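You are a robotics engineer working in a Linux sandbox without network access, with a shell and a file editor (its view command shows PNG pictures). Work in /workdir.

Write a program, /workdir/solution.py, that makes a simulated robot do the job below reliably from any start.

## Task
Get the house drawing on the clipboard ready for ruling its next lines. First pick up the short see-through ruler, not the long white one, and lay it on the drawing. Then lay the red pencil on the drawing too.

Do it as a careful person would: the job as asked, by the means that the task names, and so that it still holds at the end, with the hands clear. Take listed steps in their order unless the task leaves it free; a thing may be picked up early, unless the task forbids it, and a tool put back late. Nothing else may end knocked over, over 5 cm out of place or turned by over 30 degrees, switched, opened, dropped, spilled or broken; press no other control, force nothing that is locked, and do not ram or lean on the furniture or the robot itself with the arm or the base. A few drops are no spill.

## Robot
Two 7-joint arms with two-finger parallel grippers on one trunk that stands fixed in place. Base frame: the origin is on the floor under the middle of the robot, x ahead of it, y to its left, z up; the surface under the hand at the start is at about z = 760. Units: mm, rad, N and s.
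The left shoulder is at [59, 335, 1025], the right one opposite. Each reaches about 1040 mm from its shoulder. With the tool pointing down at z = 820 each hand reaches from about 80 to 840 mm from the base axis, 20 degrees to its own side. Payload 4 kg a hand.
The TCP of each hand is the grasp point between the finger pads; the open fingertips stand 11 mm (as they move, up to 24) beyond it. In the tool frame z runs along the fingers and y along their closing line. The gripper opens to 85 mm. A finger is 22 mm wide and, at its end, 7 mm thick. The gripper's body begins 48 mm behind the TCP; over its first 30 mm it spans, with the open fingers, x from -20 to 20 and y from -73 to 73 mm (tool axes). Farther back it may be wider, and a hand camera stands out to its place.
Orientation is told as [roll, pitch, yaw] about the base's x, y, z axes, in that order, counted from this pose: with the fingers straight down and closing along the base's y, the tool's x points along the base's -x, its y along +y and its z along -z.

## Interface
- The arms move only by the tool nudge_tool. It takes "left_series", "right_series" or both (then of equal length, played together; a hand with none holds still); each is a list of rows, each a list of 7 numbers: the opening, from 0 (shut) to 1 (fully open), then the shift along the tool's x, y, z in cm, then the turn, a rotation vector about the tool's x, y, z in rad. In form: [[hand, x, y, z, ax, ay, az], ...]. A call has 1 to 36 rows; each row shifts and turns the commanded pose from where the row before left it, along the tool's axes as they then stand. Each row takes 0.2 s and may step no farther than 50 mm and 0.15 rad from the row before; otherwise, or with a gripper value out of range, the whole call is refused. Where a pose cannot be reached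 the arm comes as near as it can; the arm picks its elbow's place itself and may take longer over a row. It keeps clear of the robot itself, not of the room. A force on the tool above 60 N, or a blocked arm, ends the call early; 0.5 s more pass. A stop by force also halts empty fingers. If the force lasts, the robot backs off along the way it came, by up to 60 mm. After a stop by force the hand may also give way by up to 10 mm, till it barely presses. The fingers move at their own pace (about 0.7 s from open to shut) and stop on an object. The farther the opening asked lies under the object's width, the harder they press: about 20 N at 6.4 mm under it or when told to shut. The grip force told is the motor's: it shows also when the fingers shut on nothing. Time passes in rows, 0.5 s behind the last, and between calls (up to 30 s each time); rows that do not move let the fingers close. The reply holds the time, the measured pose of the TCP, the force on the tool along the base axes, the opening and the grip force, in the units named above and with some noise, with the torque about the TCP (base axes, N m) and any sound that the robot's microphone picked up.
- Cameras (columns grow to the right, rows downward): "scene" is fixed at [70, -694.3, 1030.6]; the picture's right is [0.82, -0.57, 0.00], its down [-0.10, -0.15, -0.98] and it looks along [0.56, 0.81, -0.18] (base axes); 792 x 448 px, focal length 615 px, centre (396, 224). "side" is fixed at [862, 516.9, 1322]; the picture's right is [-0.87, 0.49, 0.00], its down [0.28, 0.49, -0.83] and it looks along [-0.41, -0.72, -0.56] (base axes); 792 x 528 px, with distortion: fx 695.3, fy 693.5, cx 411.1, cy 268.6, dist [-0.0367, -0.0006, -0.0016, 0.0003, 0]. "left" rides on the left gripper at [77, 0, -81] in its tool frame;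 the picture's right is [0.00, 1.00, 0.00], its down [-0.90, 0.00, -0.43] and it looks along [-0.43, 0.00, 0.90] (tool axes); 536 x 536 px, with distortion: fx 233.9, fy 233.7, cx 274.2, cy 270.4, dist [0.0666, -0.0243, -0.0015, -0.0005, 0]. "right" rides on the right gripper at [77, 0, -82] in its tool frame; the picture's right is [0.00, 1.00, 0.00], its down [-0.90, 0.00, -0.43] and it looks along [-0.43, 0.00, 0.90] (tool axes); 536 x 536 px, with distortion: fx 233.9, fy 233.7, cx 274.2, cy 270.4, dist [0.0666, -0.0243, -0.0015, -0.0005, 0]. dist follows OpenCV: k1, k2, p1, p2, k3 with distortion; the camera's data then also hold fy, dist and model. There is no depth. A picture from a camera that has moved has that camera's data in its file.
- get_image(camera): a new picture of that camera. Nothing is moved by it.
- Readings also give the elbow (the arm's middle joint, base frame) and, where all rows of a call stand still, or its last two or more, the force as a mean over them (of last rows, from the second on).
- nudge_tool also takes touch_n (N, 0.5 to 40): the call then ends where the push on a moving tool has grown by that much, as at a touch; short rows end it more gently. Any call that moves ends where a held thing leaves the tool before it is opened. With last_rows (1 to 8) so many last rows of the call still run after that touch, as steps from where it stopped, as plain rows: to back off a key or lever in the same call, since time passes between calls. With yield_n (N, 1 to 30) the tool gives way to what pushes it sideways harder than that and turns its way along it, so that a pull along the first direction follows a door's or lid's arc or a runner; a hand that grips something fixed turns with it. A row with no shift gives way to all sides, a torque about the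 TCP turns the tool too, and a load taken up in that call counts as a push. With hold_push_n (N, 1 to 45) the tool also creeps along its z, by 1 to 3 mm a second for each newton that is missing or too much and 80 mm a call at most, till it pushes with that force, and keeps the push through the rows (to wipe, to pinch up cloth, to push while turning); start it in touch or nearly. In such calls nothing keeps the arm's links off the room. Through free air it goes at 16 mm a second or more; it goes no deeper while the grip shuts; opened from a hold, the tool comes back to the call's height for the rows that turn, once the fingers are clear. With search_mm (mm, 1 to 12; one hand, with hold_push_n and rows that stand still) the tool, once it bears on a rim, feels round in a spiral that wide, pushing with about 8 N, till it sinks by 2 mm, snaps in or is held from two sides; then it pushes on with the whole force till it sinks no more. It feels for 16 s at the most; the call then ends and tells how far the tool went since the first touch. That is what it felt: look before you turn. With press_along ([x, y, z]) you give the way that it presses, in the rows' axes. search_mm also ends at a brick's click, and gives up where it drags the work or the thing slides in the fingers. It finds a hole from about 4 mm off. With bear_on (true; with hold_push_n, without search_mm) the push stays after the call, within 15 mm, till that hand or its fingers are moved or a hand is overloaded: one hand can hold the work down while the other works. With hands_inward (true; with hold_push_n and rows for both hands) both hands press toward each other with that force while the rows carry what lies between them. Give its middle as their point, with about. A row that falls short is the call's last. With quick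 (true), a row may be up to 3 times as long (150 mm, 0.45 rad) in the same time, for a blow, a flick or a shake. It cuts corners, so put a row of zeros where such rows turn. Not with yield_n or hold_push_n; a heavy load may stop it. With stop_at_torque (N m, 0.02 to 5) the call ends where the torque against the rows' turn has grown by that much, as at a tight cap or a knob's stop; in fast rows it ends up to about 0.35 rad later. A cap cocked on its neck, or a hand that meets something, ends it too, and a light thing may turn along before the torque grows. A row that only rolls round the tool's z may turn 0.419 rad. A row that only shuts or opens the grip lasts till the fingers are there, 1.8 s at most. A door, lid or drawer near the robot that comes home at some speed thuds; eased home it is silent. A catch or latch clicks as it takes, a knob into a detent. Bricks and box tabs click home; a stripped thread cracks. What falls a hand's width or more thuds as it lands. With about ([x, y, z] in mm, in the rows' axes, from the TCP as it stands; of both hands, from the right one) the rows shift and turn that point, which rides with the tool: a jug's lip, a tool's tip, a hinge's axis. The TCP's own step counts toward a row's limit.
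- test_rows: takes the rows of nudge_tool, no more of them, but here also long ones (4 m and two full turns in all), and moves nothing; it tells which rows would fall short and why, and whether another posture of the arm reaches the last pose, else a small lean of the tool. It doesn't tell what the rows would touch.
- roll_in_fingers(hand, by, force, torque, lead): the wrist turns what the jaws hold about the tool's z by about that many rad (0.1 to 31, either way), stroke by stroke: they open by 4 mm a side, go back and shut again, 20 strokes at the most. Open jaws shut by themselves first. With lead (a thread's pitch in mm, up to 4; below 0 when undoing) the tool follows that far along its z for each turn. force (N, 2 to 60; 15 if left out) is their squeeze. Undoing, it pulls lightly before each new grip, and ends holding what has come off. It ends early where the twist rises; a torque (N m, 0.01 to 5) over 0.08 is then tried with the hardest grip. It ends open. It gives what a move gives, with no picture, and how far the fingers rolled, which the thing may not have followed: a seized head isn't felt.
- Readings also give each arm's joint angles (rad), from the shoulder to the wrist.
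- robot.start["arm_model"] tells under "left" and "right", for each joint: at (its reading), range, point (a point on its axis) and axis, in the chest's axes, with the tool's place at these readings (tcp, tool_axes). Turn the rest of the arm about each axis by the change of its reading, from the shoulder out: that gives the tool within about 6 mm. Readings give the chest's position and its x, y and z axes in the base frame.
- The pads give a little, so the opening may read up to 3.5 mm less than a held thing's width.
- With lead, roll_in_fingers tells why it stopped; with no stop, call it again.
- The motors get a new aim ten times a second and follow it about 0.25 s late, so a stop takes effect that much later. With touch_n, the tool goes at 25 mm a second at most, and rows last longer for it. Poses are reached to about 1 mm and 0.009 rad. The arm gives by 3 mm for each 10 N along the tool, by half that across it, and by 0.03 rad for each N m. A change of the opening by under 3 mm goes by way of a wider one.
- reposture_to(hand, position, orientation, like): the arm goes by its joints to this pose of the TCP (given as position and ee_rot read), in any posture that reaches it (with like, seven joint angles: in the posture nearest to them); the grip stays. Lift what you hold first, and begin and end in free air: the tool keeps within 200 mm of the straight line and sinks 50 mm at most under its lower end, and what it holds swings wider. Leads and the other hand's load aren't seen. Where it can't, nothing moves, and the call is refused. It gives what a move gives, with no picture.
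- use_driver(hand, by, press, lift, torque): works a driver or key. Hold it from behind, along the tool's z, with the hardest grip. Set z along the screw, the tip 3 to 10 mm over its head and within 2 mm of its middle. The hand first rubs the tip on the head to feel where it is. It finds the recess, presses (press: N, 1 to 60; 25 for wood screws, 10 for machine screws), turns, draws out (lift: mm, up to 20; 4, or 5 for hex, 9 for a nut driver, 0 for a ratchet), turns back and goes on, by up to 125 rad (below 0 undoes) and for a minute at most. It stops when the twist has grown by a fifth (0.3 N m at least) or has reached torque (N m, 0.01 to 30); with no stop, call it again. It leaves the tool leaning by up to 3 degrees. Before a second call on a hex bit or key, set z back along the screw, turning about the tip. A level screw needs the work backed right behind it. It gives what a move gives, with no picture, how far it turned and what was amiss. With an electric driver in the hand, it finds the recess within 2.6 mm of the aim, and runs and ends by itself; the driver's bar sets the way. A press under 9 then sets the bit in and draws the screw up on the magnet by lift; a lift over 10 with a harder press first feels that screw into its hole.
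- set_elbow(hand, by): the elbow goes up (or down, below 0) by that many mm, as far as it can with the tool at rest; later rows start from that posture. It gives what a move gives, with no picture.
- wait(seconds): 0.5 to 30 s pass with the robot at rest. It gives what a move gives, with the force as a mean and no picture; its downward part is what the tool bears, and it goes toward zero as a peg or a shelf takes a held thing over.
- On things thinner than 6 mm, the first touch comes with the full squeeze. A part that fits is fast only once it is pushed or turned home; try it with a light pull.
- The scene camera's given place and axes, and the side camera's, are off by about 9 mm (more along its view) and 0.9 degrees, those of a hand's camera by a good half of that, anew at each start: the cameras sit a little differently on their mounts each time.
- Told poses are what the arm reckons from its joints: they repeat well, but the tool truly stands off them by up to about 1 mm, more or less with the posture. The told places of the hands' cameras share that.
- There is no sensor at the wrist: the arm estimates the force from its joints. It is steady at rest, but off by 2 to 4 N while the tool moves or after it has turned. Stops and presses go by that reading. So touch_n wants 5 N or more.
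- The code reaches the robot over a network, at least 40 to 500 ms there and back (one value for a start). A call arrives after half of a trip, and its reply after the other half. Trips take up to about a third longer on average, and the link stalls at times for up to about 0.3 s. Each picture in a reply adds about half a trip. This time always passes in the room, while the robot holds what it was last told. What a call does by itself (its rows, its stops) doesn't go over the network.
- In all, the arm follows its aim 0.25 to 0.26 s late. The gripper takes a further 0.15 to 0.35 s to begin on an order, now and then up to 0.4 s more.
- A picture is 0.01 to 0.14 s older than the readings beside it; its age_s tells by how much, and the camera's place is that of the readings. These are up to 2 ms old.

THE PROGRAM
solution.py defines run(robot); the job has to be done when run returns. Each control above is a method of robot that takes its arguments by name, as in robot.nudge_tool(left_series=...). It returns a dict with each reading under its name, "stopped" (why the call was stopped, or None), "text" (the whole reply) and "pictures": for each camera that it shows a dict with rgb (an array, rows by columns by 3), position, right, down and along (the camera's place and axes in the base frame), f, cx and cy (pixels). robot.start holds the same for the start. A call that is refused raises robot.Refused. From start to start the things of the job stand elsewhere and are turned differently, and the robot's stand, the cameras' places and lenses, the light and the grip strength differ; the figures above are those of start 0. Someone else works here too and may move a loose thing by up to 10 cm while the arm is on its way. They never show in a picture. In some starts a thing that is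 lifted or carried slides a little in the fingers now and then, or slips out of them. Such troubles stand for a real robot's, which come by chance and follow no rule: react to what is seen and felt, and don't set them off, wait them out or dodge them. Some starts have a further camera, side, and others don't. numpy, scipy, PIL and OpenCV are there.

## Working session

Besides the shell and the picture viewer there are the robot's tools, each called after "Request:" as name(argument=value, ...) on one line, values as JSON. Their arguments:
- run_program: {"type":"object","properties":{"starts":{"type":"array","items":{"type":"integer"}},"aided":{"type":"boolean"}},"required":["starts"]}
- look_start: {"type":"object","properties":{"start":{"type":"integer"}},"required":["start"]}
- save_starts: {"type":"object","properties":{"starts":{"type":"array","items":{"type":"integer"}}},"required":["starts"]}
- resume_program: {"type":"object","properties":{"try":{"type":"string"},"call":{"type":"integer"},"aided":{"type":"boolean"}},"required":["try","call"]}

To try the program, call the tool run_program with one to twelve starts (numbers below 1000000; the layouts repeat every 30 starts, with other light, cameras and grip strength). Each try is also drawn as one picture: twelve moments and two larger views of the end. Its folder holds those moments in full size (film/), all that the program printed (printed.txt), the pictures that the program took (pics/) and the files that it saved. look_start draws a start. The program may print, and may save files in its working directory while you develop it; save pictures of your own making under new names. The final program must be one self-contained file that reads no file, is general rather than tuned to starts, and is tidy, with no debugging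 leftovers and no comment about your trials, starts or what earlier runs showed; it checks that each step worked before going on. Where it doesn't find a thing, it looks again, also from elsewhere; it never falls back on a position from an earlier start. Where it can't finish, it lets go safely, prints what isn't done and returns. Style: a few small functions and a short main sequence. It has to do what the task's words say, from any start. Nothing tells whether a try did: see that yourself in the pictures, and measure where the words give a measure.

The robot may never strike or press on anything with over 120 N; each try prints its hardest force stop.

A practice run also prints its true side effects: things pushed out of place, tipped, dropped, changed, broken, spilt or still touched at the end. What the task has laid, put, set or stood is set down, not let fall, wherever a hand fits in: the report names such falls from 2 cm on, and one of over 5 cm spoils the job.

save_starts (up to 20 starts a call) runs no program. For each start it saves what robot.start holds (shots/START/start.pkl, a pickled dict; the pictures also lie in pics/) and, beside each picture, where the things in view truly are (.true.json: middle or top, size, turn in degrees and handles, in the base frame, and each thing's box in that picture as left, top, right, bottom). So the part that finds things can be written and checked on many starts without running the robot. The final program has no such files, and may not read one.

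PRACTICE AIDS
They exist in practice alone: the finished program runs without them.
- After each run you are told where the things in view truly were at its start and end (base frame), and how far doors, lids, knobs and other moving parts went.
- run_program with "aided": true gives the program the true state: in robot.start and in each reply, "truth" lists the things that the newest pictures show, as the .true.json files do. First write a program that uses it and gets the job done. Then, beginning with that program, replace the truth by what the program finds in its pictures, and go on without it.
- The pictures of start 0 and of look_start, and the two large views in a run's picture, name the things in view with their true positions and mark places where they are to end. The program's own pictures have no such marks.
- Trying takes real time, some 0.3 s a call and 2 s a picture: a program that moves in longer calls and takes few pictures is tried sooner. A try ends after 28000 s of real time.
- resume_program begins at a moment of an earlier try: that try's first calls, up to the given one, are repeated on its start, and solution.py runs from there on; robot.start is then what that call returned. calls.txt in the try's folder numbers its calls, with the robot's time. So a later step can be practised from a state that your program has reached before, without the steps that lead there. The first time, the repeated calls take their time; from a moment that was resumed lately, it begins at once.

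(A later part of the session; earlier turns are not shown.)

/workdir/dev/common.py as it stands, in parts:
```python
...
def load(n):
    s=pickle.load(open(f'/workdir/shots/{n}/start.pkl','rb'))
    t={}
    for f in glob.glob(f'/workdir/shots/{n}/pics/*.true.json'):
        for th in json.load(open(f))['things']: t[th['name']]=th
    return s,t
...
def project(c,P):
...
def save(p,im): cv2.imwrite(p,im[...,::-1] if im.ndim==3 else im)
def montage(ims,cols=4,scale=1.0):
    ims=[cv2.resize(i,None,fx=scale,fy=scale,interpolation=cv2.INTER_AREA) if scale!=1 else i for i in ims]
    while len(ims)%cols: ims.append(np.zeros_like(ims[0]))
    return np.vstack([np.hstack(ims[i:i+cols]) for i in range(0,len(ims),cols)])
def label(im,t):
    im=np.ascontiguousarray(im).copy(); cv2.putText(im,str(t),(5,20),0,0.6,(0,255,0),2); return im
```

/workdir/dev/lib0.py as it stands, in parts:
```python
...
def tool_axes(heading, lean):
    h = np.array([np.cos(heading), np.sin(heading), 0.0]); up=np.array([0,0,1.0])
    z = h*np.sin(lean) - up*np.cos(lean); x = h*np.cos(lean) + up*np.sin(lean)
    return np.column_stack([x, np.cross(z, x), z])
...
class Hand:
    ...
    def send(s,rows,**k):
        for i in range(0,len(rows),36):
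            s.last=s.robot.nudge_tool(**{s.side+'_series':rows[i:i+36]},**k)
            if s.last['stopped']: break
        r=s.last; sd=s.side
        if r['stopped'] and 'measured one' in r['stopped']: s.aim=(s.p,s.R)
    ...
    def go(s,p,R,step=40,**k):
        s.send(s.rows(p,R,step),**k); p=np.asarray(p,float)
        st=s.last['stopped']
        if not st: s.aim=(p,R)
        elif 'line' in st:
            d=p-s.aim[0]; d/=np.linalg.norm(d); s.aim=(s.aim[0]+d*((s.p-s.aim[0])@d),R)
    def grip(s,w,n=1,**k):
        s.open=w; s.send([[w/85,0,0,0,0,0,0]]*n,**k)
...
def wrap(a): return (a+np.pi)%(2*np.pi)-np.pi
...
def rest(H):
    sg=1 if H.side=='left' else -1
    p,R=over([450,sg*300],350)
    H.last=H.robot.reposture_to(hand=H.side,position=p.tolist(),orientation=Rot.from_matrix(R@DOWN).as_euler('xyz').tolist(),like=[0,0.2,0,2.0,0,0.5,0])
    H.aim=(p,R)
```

```bash
cd /workdir; for d in $(ls -d runs/* | tail -2); do echo $d; cat $d/res.txt | tr -d "',[]" | sed 's/\.0 / /g; s/ )/)/g'; done
```

```text
runs/010_start10
0.3 1.5 23.6 (24.8 2.3) (23.6 0.1) None BAD
0.3 1.5 23.2 (24 1.5) (24 1.3) (24 1) OK
0.3 5 23.6 (24 2.7) (24 1.8) (22.8 0 X) BAD
0.3 5 23.2 (24.4 2.6) (24 1.2) (24 0.3) BAD
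0.55 1.5 23.6 (23.6 0 X) (23.6 0.1 X) None BAD
0.55 1.5 23.2 (24.4 2.3) (24 2) (24 1.8) OK
0.55 5 23.6 (24.4 2.1) (24.4 2.2) (24.4 1.3) OK
0.55 5 23.2 (24.4 7.5) (23.2 0 X) None BAD
0.78 1.5 23.6 (24.4 1.9) (24.4 2.4) (24.4 2.4) OK
0.78 1.5 23.2 (24.4 2.2) (23.2 0.2) None BAD
0.78 5 23.6 (24.4 2.9) (24.4 2.4) (23.2 0 X) BAD
0.78 5 23.2 (24.4 3.1) (24.4 3.3) (24.4 3.1) OK
0.3 1.5 23.6 (24 2.2) (23.2 0.1) None BAD
0.3 1.5 23.2 (24 2) (24 1.3) (24 0.7) OK
0.3 5 23.6 (25.6 4.4) (23.2 0 X) None BAD
0.3 5 23.2 (24.8 4.8) (24 2.7) (22.4 0.1 X) BAD
0.55 1.5 23.6 (24.4 0.8) (23.6 0.1) None BAD
0.55 1.5 23.2 (24.4 2.6) (24 1.7) (24 1.8) OK
0.55 5 23.6 (24.4 2.5) (24 1.1) (23.2 0.1 X) BAD
0.55 5 23.2 (24.4 3.8) (24 2.5) (22.4 0.1 X) BAD
0.78 1.5 23.6 (22.4 15.5) (24 0.4 X) (23.6 0.1) BAD
0.78 1.5 23.2 (24.4 2.5) (24.4 2.3) (24.4 1.8) OK
0.78 5 23.6 (24.4 3) (24.4 2.2) (22.8 0.1 X) BAD
0.78 5 23.2 (24.8 3.1) (24.4 2.2) (22.8 0.1 X) BAD
runs/010_start17
0.3 1.5 23.6 (23.9 1.5) (23.9 1.7) (23.9 1.7) OK
0.3 1.5 23.2 (23.9 2) (23.9 1.6) (22.8 0) BAD
0.3 5 23.6 (24.3 2.9) (23.9 1.2) (23.9 1.1) OK
0.3 5 23.2 (25.1 3.7) (23.9 1.4) (23.2 0 X) BAD
0.55 1.5 23.6 (24.3 1.3) (24.3 0.8) (24.3 1.7) OK
0.55 1.5 23.2 (24.3 2.2) (24.3 1.5) (23.2 0) BAD
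0.55 5 23.6 (25.1 2.4) (23.6 0.1 X) None BAD
0.55 5 23.2 (24.3 2.3) (24.3 1.6) (24.3 1.7) OK
0.78 1.5 23.6 (24.3 2) (24.3 1.9) (24.3 1.6) OK
0.78 1.5 23.2 (24.3 3.4) (24.3 2.2) (22.8 0.2 X) BAD
0.78 5 23.6 (24.3 3) (24.3 1.8) (23.2 0 X) BAD
0.78 5 23.2 (24.3 3.6) (24.3 3.1) (22.4 0 X) BAD
0.3 1.5 23.6 (23.9 1.3) (23.6 0.1) None BAD
0.3 1.5 23.2 (23.9 2.5) (23.9 1.4) (23.9 1.6) OK
0.3 5 23.6 (25.1 3.1) (23.9 1.3) (23.2 0 X) BAD
0.3 5 23.2 (23.9 7) (23.2 0 X) None BAD
0.55 1.5 23.6 (24.3 1.8) (24.3 1.4) (23.2 0) BAD
0.55 1.5 23.2 (15.6 0.1) (23.6 0 X) None BAD
0.55 5 23.6 (24.7 3.6) (23.9 1.1) (23.2 0.1 X) BAD
0.55 5 23.2 (24.7 2.6) (22.8 0 X) None BAD
0.78 1.5 23.6 (24.3 1.4) (24.3 1) (24.3 1.1) OK
0.78 1.5 23.2 (24.3 2.4) (24.3 2) (24.3 1.3) OK
0.78 5 23.6 (25.1 3.4) (23.6 0 X) None BAD
0.78 5 23.2 (24.3 3.8) (24.3 3.3) (22.4 0.1) BAD
```

```bash
cd /workdir; cat dev/lib0.py > solution.py; cat >> solution.py <<'E'
def run(robot):
    out=open('res.txt','w')
    T={t['name']:t for t in robot.start['truth']}
    H=Hand(robot,'left'); name='short ruler'
    rest(Hand(robot,'right')); rest(H)
    def tr():
        T.update({t['name']:t for t in robot.get_image(camera='left')['truth']})
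        t=T[name]; xy=np.array(t['centre'][:2]); a=np.radians(t['yaw'])
        if abs(wrap(a+0.4))>np.pi/2: a=wrap(a+np.pi)
        return xy,a
    corner=np.array([-11,0,23.])
    at=lambda xy,z,R: np.array([*xy,z])-R@corner
    wf=lambda: (H.last['left_width'],H.last['left_finger_force'],'X' if H.last['stopped'] else '')
    xy,a=tr(); R=tool_axes(a,0.3); H.go(at(xy,780,R),R)
    def trial(tag,lean,pre,w,path,z=778,slow=False):
        xy,a=tr(); R=tool_axes(a,lean)
        H.open=33; H.go(at(xy,778,R),R); H.go(at(xy,764,R),R,step=10)
        H.go(at(xy,755,R),R,step=0.7,touch_n=5)
        H.go(H.aim[0]-[0,0,pre],R)
        if slow:
            H.open=w; H.send([[v/85,0,0,0,0,0,0] for v in np.linspace(32,w,18)])
        else: H.grip(w)
        r=[wf()]
        H.go(at(xy,z,R),R,step=3); r.append(wf())
        for to,a in path:
            if r[-1][1]<0.35: break
            R=tool_axes(a,lean); H.go(at(to,z,R),R,step=15); r.append(wf())
        ok=r[-1][1]>0.35; tr()
        print(tag,lean,pre,w,*r,'OK' if ok else 'BAD',T[name]['foot_top_z'] if ok else '',file=out,flush=True)
        if z>780: H.go(H.aim[0]-[0,0,z-778],H.aim[1],step=10)
        H.go(H.aim[0]-[0,0,24],H.aim[1],step=1.5,touch_n=5); H.grip(33); H.go(H.aim[0]+[0,0,15],H.aim[1],step=10)
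        return ok
    A,B=([490,-50],-1.2),([490,230],-0.3)
    for i in range(5):
        if trial('prep',0.5,1.0,23.3,[A]): break
    for rep in range(3):
        trial('flat',1.1,1.0,23.2,[([540,60],-1.0),A])
        trial('slow',0.5,1.0,23.3,[B,A],slow=True)
        trial('nopre',0.5,-0.4,23.3,[B,A])
    for w in (22,20,17):
        for i in range(6):
            if trial('tostep',0.5,1.0,23.3,[([622,110],0)]): break
        trial('firm',0.44,-0.5,w,[B,A,B,A],z=790)
E
```

```text
(no output)
```

Request:
run_program(starts=[10,17], aided=true)

```text
start 10: the program ran to its end; ended at 446 s after 235 calls; force stops 0; side effects: none; picture: runs/011_start10/film.png
truly, at the start (base frame, mm): short ruler middle [507.0, 81.0, 761.0], turned 155.0 degrees; house drawing middle [760.0, 50.0, 764.0], its own corners [[655.0, 198.0, 763.0], [655.0, -97.0, 776.0], [865.0, -98.0, 765.0], [865.0, 198.0, 763.0]], 100% lying open; two B pencil middle [445.0, -318.0, 764.0], turned 129.0 degrees; eraser middle [670.0, -390.0, 766.0], turned -20.0 degrees; hard pencil middle [700.0, -450.0, 764.0], turned -8.0 degrees; soft pencil middle [695.0, -485.0, 764.0], turned 3.0 degrees; scrap paper sheet middle [785.0, -206.0, 760.0], its own corners [[637.0, -99.0, 760.0], [635.0, -309.0, 760.0], [932.0, -312.0, 760.0], [934.0, -102.0, 760.0]], 100% lying open; wire clip middle [765.0, 188.0, 766.0], turned to 0.4 degrees (shut -1.0, open 75.0); clipboard middle [764.0, 73.0, 764.0], turned -90.0 degrees; colour pencil middle [890.0, -385.0, 764.0], turned 1.0 degrees; colour pencil middle [900.0, -350.0, 764.0], turned -2.0 degrees; pencil pot middle [807.0, 357.0, 810.0], turned -90.0 degrees; shavings drawer middle [766.0, -615.0, 781.0], slid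 to 0.0 (shut 0.0, open 50.0)
truly, at the end (base frame, mm): short ruler middle [489.0, 104.0, 761.0], turned 139.0 degrees; house drawing middle [760.0, 50.0, 764.0], its own corners [[655.0, 199.0, 763.0], [655.0, -97.0, 775.0], [865.0, -98.0, 765.0], [865.0, 199.0, 763.0]], 100% lying open; two B pencil middle [445.0, -318.0, 764.0], turned 129.0 degrees; clipboard middle [764.0, 73.0, 764.0], turned -90.0 degrees; wire clip middle [765.0, 188.0, 766.0], turned to 0.4 degrees (shut -1.0, open 75.0); eraser middle [670.0, -390.0, 766.0], turned -20.0 degrees; scrap paper sheet middle [785.0, -206.0, 760.0], its own corners [[637.0, -99.0, 760.0], [635.0, -309.0, 760.0], [932.0, -312.0, 760.0], [934.0, -102.0, 760.0]], 100% lying open; hard pencil middle [700.0, -450.0, 764.0], turned -8.0 degrees; soft pencil middle [695.0, -485.0, 764.0], turned 3.0 degrees
truly, parts that move: wire clip turns from -1 (shut) to 75 (open) degrees: 0.4 at the start, 0.4 to 0.4 on the way, 0.4 at the end; shavings drawer slides from 0 (shut) to 50 (open) mm: 0 at the start, 0 to 0 on the way, 0 at the end

start 17: the program ran to its end; ended at 383 s after 237 calls; force stops 0; side effects: none; picture: runs/011_start17/film.png
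truly, at the start (base frame, mm): short ruler middle [389.0, 40.0, 761.0], turned 50.0 degrees; house drawing middle [760.0, 50.0, 764.0], its own corners [[655.0, 198.0, 763.0], [655.0, -97.0, 776.0], [865.0, -99.0, 765.0], [865.0, 198.0, 763.0]], 100% lying open; two B pencil middle [400.0, -226.0, 764.0], turned 6.0 degrees; eraser middle [670.0, -390.0, 766.0], turned -20.0 degrees; hard pencil middle [700.0, -450.0, 764.0], turned -8.0 degrees; soft pencil middle [695.0, -485.0, 764.0], turned 3.0 degrees; scrap paper sheet middle [785.0, -206.0, 760.0], its own corners [[637.0, -99.0, 760.0], [635.0, -309.0, 760.0], [932.0, -312.0, 760.0], [934.0, -102.0, 760.0]], 100% lying open; wire clip middle [765.0, 188.0, 766.0], turned to 0.4 degrees (shut -1.0, open 75.0); clipboard middle [764.0, 73.0, 764.0], turned -90.0 degrees; colour pencil middle [890.0, -385.0, 764.0], turned 1.0 degrees; colour pencil middle [900.0, -350.0, 764.0], turned -2.0 degrees; pencil pot middle [807.0, 357.0, 810.0], turned -90.0 degrees; shavings drawer middle [766.0, -615.0, 781.0], slid to 0.0 (shut 0.0, open 50.0)
truly, at the end (base frame, mm): short ruler middle [490.0, 203.0, 761.0], turned -23.0 degrees; house drawing middle [760.0, 50.0, 764.0], its own corners [[655.0, 198.0, 763.0], [655.0, -97.0, 775.0], [865.0, -98.0, 765.0], [865.0, 198.0, 763.0]], 100% lying open; two B pencil middle [400.0, -226.0, 764.0], turned 6.0 degrees; wire clip middle [765.0, 188.0, 766.0], turned to 0.4 degrees (shut -1.0, open 75.0); clipboard middle [764.0, 73.0, 764.0], turned -90.0 degrees; eraser middle [670.0, -390.0, 766.0], turned -20.0 degrees; pencil pot middle [807.0, 357.0, 810.0], turned -90.0 degrees; hard pencil middle [700.0, -450.0, 764.0], turned -8.0 degrees; soft pencil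 middle [695.0, -485.0, 764.0], turned 3.0 degrees
truly, parts that move: wire clip turns from -1 (shut) to 75 (open) degrees: 0.4 at the start, 0.4 to 0.4 on the way, 0.4 at the end; shavings drawer slides from 0 (shut) to 50 (open) mm: 0 at the start, 0 to 0 on the way, 0 at the end
```

```bash
cd /workdir; for d in $(ls -d runs/* | tail -2); do echo $d; cat $d/res.txt | tr -d "',[]" | sed 's/\.0 / /g; s/ )/)/g'; done
```

```text
runs/011_start10
prep 0.5 1 23.3 (19.6 9.9) (23.6 0.1 X) BAD 
prep 0.5 1 23.3 (24 1.9) (24 1.3) (23.2 0.2) BAD 
prep 0.5 1 23.3 (24 1.7) (24 1.7) (24 1.4) OK 777 779.0
flat 1.1 1 23.2 (24.8 3.2) (24.8 2.7) (22.8 0 X) BAD 
slow 0.5 1 23.3 (23.6 0 X) (23.6 0) BAD 
nopre 0.5 -0.4 23.3 (24 1.8) (24 1.4) (24 1.3) (24 1) OK 776 779.0
flat 1.1 1 23.2 (24.8 3.3) (24.8 3.5) (24.8 3.1) (22.8 0 X) BAD 
slow 0.5 1 23.3 (26.4 1) (23.6 0 X) BAD 
nopre 0.5 -0.4 23.3 (26.4 0 X) (23.6 0.1) BAD 
flat 1.1 1 23.2 (24.8 4.3) (24.8 2.5) (24.8 2.4) (23.2 0.1) BAD 
slow 0.5 1 23.3 (24 0) (24 0.1) BAD 
nopre 0.5 -0.4 23.3 (24 0.9) (24 1) (24 1.1) (24 1.3) OK 777 779.0
tostep 0.5 1 23.3 (24 2.1) (24 1.6) (24 1.3) OK 777 779.0
firm 0.44 -0.5 22 (25.2 7.6) (25.2 7.8) (22.4 0 X) BAD 
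tostep 0.5 1 23.3 (25.2 3.7) (25.2 3.3) (25.2 3.1) OK 777 782.0
firm 0.44 -0.5 20 (25.2 12.1) (25.2 12.1) (33.2 0.1 X) BAD 
tostep 0.5 1 23.3 (25.2 3.4) (25.2 3.7) (22.8 0 X) BAD 
tostep 0.5 1 23.3 (25.2 4) (25.2 4.4) (25.2 3.5) OK 777 783.0
firm 0.44 -0.5 17 (25.2 19.3) (25.2 19.4) (25.2 19.6) (20.4 0 X) BAD 
runs/011_start17
prep 0.5 1 23.3 (23.2 1.1) (22.8 0) BAD 
prep 0.5 1 23.3 (23.9 1.4) (23.9 1.8) (23.9 1) OK 777 779.0
flat 1.1 1 23.2 (24.7 3.7) (24.7 2.6) (22.8 0 X) BAD 
slow 0.5 1 23.3 (23.9 0) (23.9 0.1) BAD 
nopre 0.5 -0.4 23.3 (23.9 1.4) (23.9 1.4) (23.9 0.9) (23.9 1.1) OK 776 779.0
flat 1.1 1 23.2 (24.7 3.2) (24.7 3.1) (24.7 3.1) (24.7 3.3) OK 777 779.0
slow 0.5 1 23.3 (23.6 7.2) (23.6 0.1 X) BAD 
nopre 0.5 -0.4 23.3 (23.9 2.1) (23.9 1.3) (23.9 1.5) (23.9 0.8) OK 776 779.0
flat 1.1 1 23.2 (24.7 2.9) (24.7 2.8) (22.8 0 X) BAD 
slow 0.5 1 23.3 (23.9 2.2) (23.9 2.1) (23.9 1.7) (23.9 1.8) OK 776 779.0
nopre 0.5 -0.4 23.3 (23.9 0.4) (23.9 0.6) (23.9 0.6) (23.9 0.1) BAD 
tostep 0.5 1 23.3 (22 15.9) (23.2 0.1 X) BAD 
tostep 0.5 1 23.3 (24.3 2.2) (23.2 0.1) BAD 
tostep 0.5 1 23.3 (23.9 2) (23.9 2.3) (23.9 1.9) OK 776 778.0
firm 0.44 -0.5 22 (25.1 6.3) (25.1 6.3) (25.1 6.5) (21.7 0 X) BAD 
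tostep 0.5 1 23.3 (23.9 2.4) (23.9 1.6) (23.9 1.4) OK 776 778.0
firm 0.44 -0.5 20 (25.1 11.5) (25.1 11.6) (18.6 0.1 X) BAD 
tostep 0.5 1 23.3 (24.3 1.7) (23.9 1.5) (23.9 1) OK 777 779.0
firm 0.44 -0.5 17 (25.1 20.6) (25.1 20.4) (25.1 20.8) (20.5 0 X) BAD 
```

```bash
cd /workdir; ls; ls dev runs; cat dev/common.py; cat dev/lib0.py
```

```text
dev
pics
runs
shots
solution.py
start0
dev:
common.py
lib0.py
m0.png
m1.png
o.png
summ.py

runs:
003_start0
004_start0
005_start0
006_start10
006_start2
006_start3
007_start2
008_start14
008_start16
008_start6
008_start9
009_start12
009_start13
009_start17
009_start18
009_start9
010_start10
010_start17
011_start10
011_start17
import pickle, json, glob, os, numpy as np
def load(n):
    s=pickle.load(open(f'/workdir/shots/{n}/start.pkl','rb'))
    t={}
    for f in glob.glob(f'/workdir/shots/{n}/pics/*.true.json'):
        for th in json.load(open(f))['things']: t[th['name']]=th
    return s,t
import cv2
def project(c,P):
    P=np.asarray(P,float); d=P-np.asarray(c['position'])
    z=d@np.asarray(c['along']); z=np.where(z>1,z,np.nan)
    x=d@np.asarray(c['right'])/z; y=d@np.asarray(c['down'])/z
    r2=x*x+y*y
    if c.get('dist') is not None:
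        k1,k2,p1,p2,k3=c['dist']
        g=1+k1*r2+k2*r2**2+k3*r2**3
        x,y=x*g+2*p1*x*y+p2*(r2+2*x*x), y*g+p1*(r2+2*y*y)+2*p2*x*y
    u=c['f']*x+c['cx']; v=c.get('fy',c['f'])*y+c['cy']
    bad=~(r2<2.6)
    return np.where(bad,-1e3,u),np.where(bad,-1e3,v)
def ortho(c,x0=250,x1=1050,y0=-600,y1=600,s=1.0,z=761):
    xs=np.arange(x1,x0,-s); ys=np.arange(y1,y0,-s)
    X,Y=np.meshgrid(xs,ys,indexing='ij')
    u,v=project(c,np.stack([X,Y,np.full_like(X,z)],-1))
    return cv2.remap(c['rgb'],u.astype('f4'),v.astype('f4'),cv2.INTER_CUBIC)
def save(p,im): cv2.imwrite(p,im[...,::-1] if im.ndim==3 else im)
def montage(ims,cols=4,scale=1.0):
    ims=[cv2.resize(i,None,fx=scale,fy=scale,interpolation=cv2.INTER_AREA) if scale!=1 else i for i in ims]
    while len(ims)%cols: ims.append(np.zeros_like(ims[0]))
    return np.vstack([np.hstack(ims[i:i+cols]) for i in range(0,len(ims),cols)])
def label(im,t):
    im=np.ascontiguousarray(im).copy(); cv2.putText(im,str(t),(5,20),0,0.6,(0,255,0),2); return im
import pickle
import numpy as np
from scipy.spatial.transform import Rotation as Rot
DOWN = np.diag([-1.0, 1.0, -1.0])
def tool_axes(heading, lean):
    h = np.array([np.cos(heading), np.sin(heading), 0.0]); up=np.array([0,0,1.0])
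    z = h*np.sin(lean) - up*np.cos(lean); x = h*np.cos(lean) + up*np.sin(lean)
    return np.column_stack([x, np.cross(z, x), z])
LOG=[]
class Hand:
    def __init__(s, robot, side):
        s.robot, s.side, s.last, s.open = robot, side, robot.start, 85.0
        s.shoulder=np.array([59,335 if side=='left' else -335.]); s.aim=(s.p,s.R)
    @property
    def p(s): return np.array(s.last[s.side+'_position'])
    @property
    def R(s): return Rot.from_euler('xyz', s.last[s.side+'_ee_rot']).as_matrix() @ DOWN
    def rows(s,p,R,step=40,turn=0.14,p0=None,R0=None):
        p0=s.aim[0] if p0 is None else p0; R0=s.aim[1] if R0 is None else R0
        rv=Rot.from_matrix(R0.T@R).as_rotvec(); d=np.asarray(p)-p0
        n=int(max(1,np.ceil(np.linalg.norm(d)/step),np.ceil(np.linalg.norm(rv)/turn)))
        return [[s.open/85,*((R0@Rot.from_rotvec(rv*i/n).as_matrix()).T@d/n/10).tolist(),*(rv/n).tolist()] for i in range(n)]
    def send(s,rows,**k):
        for i in range(0,len(rows),36):
            s.last=s.robot.nudge_tool(**{s.side+'_series':rows[i:i+36]},**k)
            if s.last['stopped']: break
        r=s.last; sd=s.side
        if r['stopped'] and 'measured one' in r['stopped']: s.aim=(s.p,s.R)
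    def say(s,tag):
        r=s.last; sd=s.side
        print('  ',tag,'t',r['clock'],'p',r[sd+'_position'],'rot',r[sd+'_ee_rot'],'F',r[sd+'_ft_force'],'w',r[sd+'_width'],r[sd+'_finger_force'],'STOP',str(r['stopped'])[:70])
    def go(s,p,R,step=40,**k):
        s.send(s.rows(p,R,step),**k); p=np.asarray(p,float)
        st=s.last['stopped']
        if not st: s.aim=(p,R)
        elif 'line' in st:
            d=p-s.aim[0]; d/=np.linalg.norm(d); s.aim=(s.aim[0]+d*((s.p-s.aim[0])@d),R)
    def grip(s,w,n=1,**k):
        s.open=w; s.send([[w/85,0,0,0,0,0,0]]*n,**k)
    def look(s,tag=''):
        r=s.robot.get_image(camera=s.side)
        LOG.append(dict(tag=tag,side=s.side,pic=r['pictures'][s.side],p=s.p,R=s.R,truth=r.get('truth'),w=s.last[s.side+'_width']))
        pickle.dump(LOG,open('log.pkl','wb'))
        return r
def wrap(a): return (a+np.pi)%(2*np.pi)-np.pi
CAM=np.array([77,0,-81.])
def over(xy,h,heading=0.0,lean=0.44):
    R=tool_axes(heading,lean); return np.array([*xy,760+h])-R@CAM,R
def rest(H):
    sg=1 if H.side=='left' else -1
    p,R=over([450,sg*300],350)
    H.last=H.robot.reposture_to(hand=H.side,position=p.tolist(),orientation=Rot.from_matrix(R@DOWN).as_euler('xyz').tolist(),like=[0,0.2,0,2.0,0,0.5,0])
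    H.aim=(p,R)
```

```bash
cd /workdir; diff solution.py dev/lib0.py; nproc; free -g; python -c "import cv2,scipy,numpy;print(cv2.__version__,scipy.__version__,numpy.__version__)"
```

```text
54,96d53
< def run(robot):
<     out=open('res.txt','w')
<     T={t['name']:t for t in robot.start['truth']}
<     H=Hand(robot,'left'); name='short ruler'
<     rest(Hand(robot,'right')); rest(H)
<     def tr():
<         T.update({t['name']:t for t in robot.get_image(camera='left')['truth']})
<         t=T[name]; xy=np.array(t['centre'][:2]); a=np.radians(t['yaw'])
<         if abs(wrap(a+0.4))>np.pi/2: a=wrap(a+np.pi)
<         return xy,a
<     corner=np.array([-11,0,23.])
<     at=lambda xy,z,R: np.array([*xy,z])-R@corner
<     wf=lambda: (H.last['left_width'],H.last['left_finger_force'],'X' if H.last['stopped'] else '')
<     xy,a=tr(); R=tool_axes(a,0.3); H.go(at(xy,780,R),R)
<     def trial(tag,lean,pre,w,path,z=778,slow=False):
<         xy,a=tr(); R=tool_axes(a,lean)
<         H.open=33; H.go(at(xy,778,R),R); H.go(at(xy,764,R),R,step=10)
<         H.go(at(xy,755,R),R,step=0.7,touch_n=5)
<         H.go(H.aim[0]-[0,0,pre],R)
<         if slow:
<             H.open=w; H.send([[v/85,0,0,0,0,0,0] for v in np.linspace(32,w,18)])
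<         else: H.grip(w)
<         r=[wf()]
<         H.go(at(xy,z,R),R,step=3); r.append(wf())
<         for to,a in path:
<             if r[-1][1]<0.35: break
<             R=tool_axes(a,lean); H.go(at(to,z,R),R,step=15); r.append(wf())
<         ok=r[-1][1]>0.35; tr()
<         print(tag,lean,pre,w,*r,'OK' if ok else 'BAD',T[name]['foot_top_z'] if ok else '',file=out,flush=True)
<         if z>780: H.go(H.aim[0]-[0,0,z-778],H.aim[1],step=10)
<         H.go(H.aim[0]-[0,0,24],H.aim[1],step=1.5,touch_n=5); H.grip(33); H.go(H.aim[0]+[0,0,15],H.aim[1],step=10)
<         return ok
<     A,B=([490,-50],-1.2),([490,230],-0.3)
<     for i in range(5):
<         if trial('prep',0.5,1.0,23.3,[A]): break
<     for rep in range(3):
<         trial('flat',1.1,1.0,23.2,[([540,60],-1.0),A])
<         trial('slow',0.5,1.0,23.3,[B,A],slow=True)
<         trial('nopre',0.5,-0.4,23.3,[B,A])
<     for w in (22,20,17):
<         for i in range(6):
<             if trial('tostep',0.5,1.0,23.3,[([622,110],0)]): break
<         trial('firm',0.44,-0.5,w,[B,A,B,A],z=790)
2
               total        used        free      shared  buff/cache   available
Mem:               3           0           3           0           0           3
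Swap:              0           0           0
4.12.0 1.16.1 2.3.5
```

```bash
cd /workdir/dev; cat > v.py <<'E'
from common import *
L=pickle.load(open('../runs/008_start16/log.pkl','rb'))
for e in L: print(e['tag'],e['side'],np.round(e['pic']['position']),list(e['pic'].keys()))
save('m0.png',montage([label(e['pic']['rgb'],e['tag']+e['side']) for e in L][:12],4,0.8))
print(L[2]['truth'][:3])
E
python v.py
```

```text
start left [ 452.  124. 1090.] ['position', 'right', 'down', 'along', 'f', 'cx', 'cy', 'fy', 'dist', 'model', 'age_s', 'rgb']
start right [ 463. -318. 1043.] ['position', 'right', 'down', 'along', 'f', 'cx', 'cy', 'fy', 'dist', 'model', 'age_s', 'rgb']
A left [ 450.  300. 1111.] ['position', 'right', 'down', 'along', 'f', 'cx', 'cy', 'fy', 'dist', 'model', 'age_s', 'rgb']
A right [ 449. -300. 1111.] ['position', 'right', 'down', 'along', 'f', 'cx', 'cy', 'fy', 'dist', 'model', 'age_s', 'rgb']
B right [ 638. -101. 1082.] ['position', 'right', 'down', 'along', 'f', 'cx', 'cy', 'fy', 'dist', 'model', 'age_s', 'rgb']
near right [529. -79. 963.] ['position', 'right', 'down', 'along', 'f', 'cx', 'cy', 'fy', 'dist', 'model', 'age_s', 'rgb']
hover right [568. -90. 923.] ['position', 'right', 'down', 'along', 'f', 'cx', 'cy', 'fy', 'dist', 'model', 'age_s', 'rgb']
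B left [ 639.  101. 1082.] ['position', 'right', 'down', 'along', 'f', 'cx', 'cy', 'fy', 'dist', 'model', 'age_s', 'rgb']
C left [541.  -0. 972.] ['position', 'right', 'down', 'along', 'f', 'cx', 'cy', 'fy', 'dist', 'model', 'age_s', 'rgb']
D left [539. 280. 971.] ['position', 'right', 'down', 'along', 'f', 'cx', 'cy', 'fy', 'dist', 'model', 'age_s', 'rgb']
near left [622. -74. 963.] ['position', 'right', 'down', 'along', 'f', 'cx', 'cy', 'fy', 'dist', 'model', 'age_s', 'rgb']
hover left [ 624. -114.  923.] ['position', 'right', 'down', 'along', 'f', 'cx', 'cy', 'fy', 'dist', 'model', 'age_s', 'rgb']
[{'name': 'short ruler', 'centre': [622.0, -79.0, 761.0], 'size': [160.0, 25.0, 2.0], 'yaw': -90.0, 'tilt': 0, 'foot_top_z': [760.0, 762.0]}, {'name': 'house drawing', 'centre': [760.0, -50.0, 764.0], 'corners': [[865.0, -199.0, 765.0], [865.0, 98.0, 763.0], [655.0, 98.0, 763.0], [655.0, -197.0, 775.0]], 'top_z': 775.0, 'own_corners': [[655.0, 98.0, 763.0], [655.0, -197.0, 775.0], [865.0, -199.0, 765.0], [865.0, 98.0, 763.0]], 'lies_open': 1.0}, {'name': 'two B pencil', 'centre': [535.0, -79.0, 764.0], 'size': [122.0, 8.0, 7.0], 'yaw': -19.0, 'tilt': 0, 'foot_top_z': [760.0, 767.0]}]
```

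View /workdir/dev/m0.png

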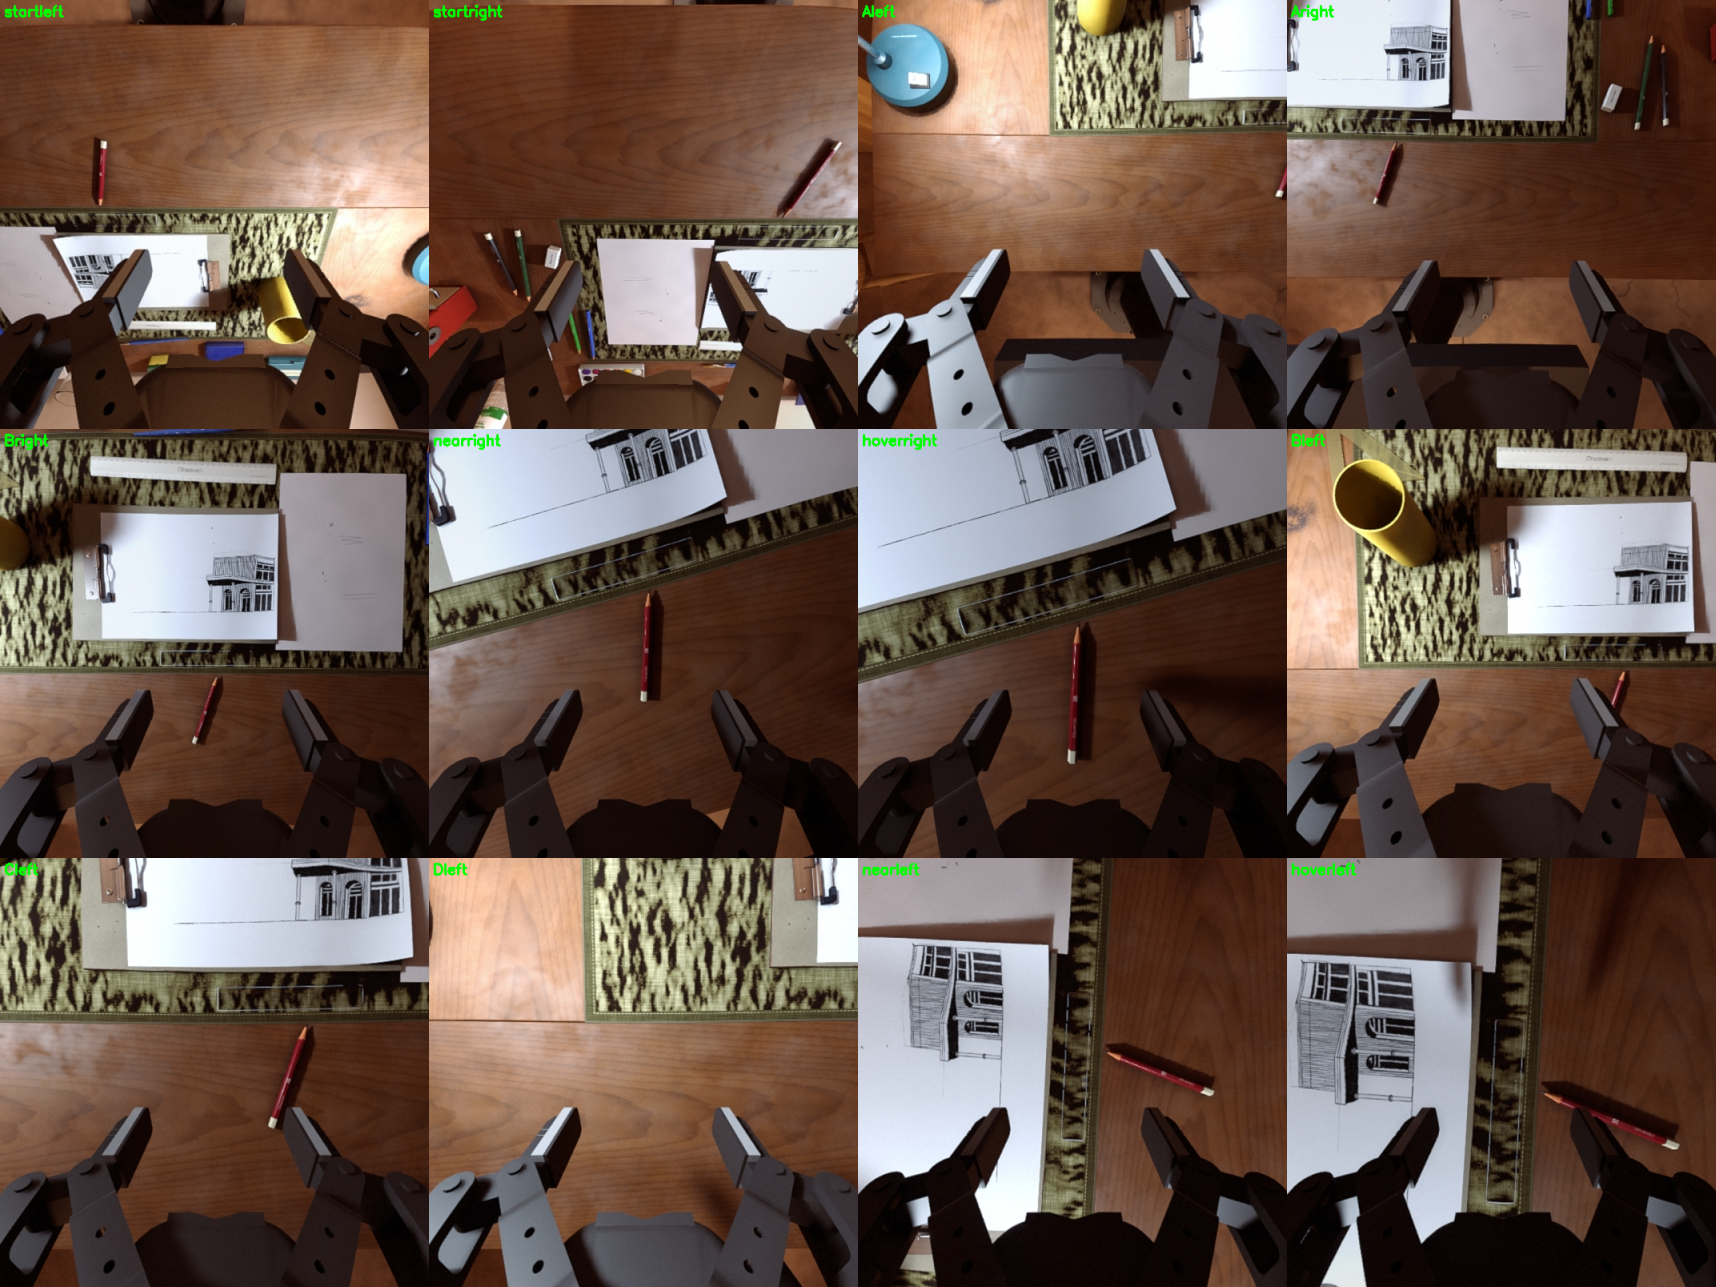

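```bash
cd /workdir/dev; cat >> common.py <<'E'
def crop(c,xy,yaw,L=210,W=60,s=0.5,z=762):
    a=np.array([np.cos(yaw),np.sin(yaw)]); b=np.array([-a[1],a[0]])
    V,U=np.meshgrid(np.arange(W/2,-W/2,-s),np.arange(-L/2,L/2,s),indexing='ij')
    P=np.asarray(xy)+U[...,None]*a+V[...,None]*b
    u,v=project(c,np.dstack([P,np.full_like(U,z)]))
    return cv2.remap(c['rgb'],u.astype('f4'),v.astype('f4'),cv2.INTER_CUBIC)
E
cat > v.py <<'E'
from common import *
ims=[]
for f in sorted(glob.glob('../runs/00[89]*/log.pkl')):
    for e in pickle.load(open(f,'rb')):
        T={t['name']:t for t in e['truth'] or []}
        if 'short ruler' in T and e['tag']!='start':
            t=T['short ruler']; im=crop(e['pic'],t['centre'][:2],np.radians(t['yaw']),s=0.6)
            if (im.sum(2)==0).mean()<0.2: ims.append(label(im,f.split('start')[1][:2]+e['tag']+e['side'][0]))
print(len(ims))
save('m0.png',montage(ims[:70],5))
E
python v.py
```

```text
93
```

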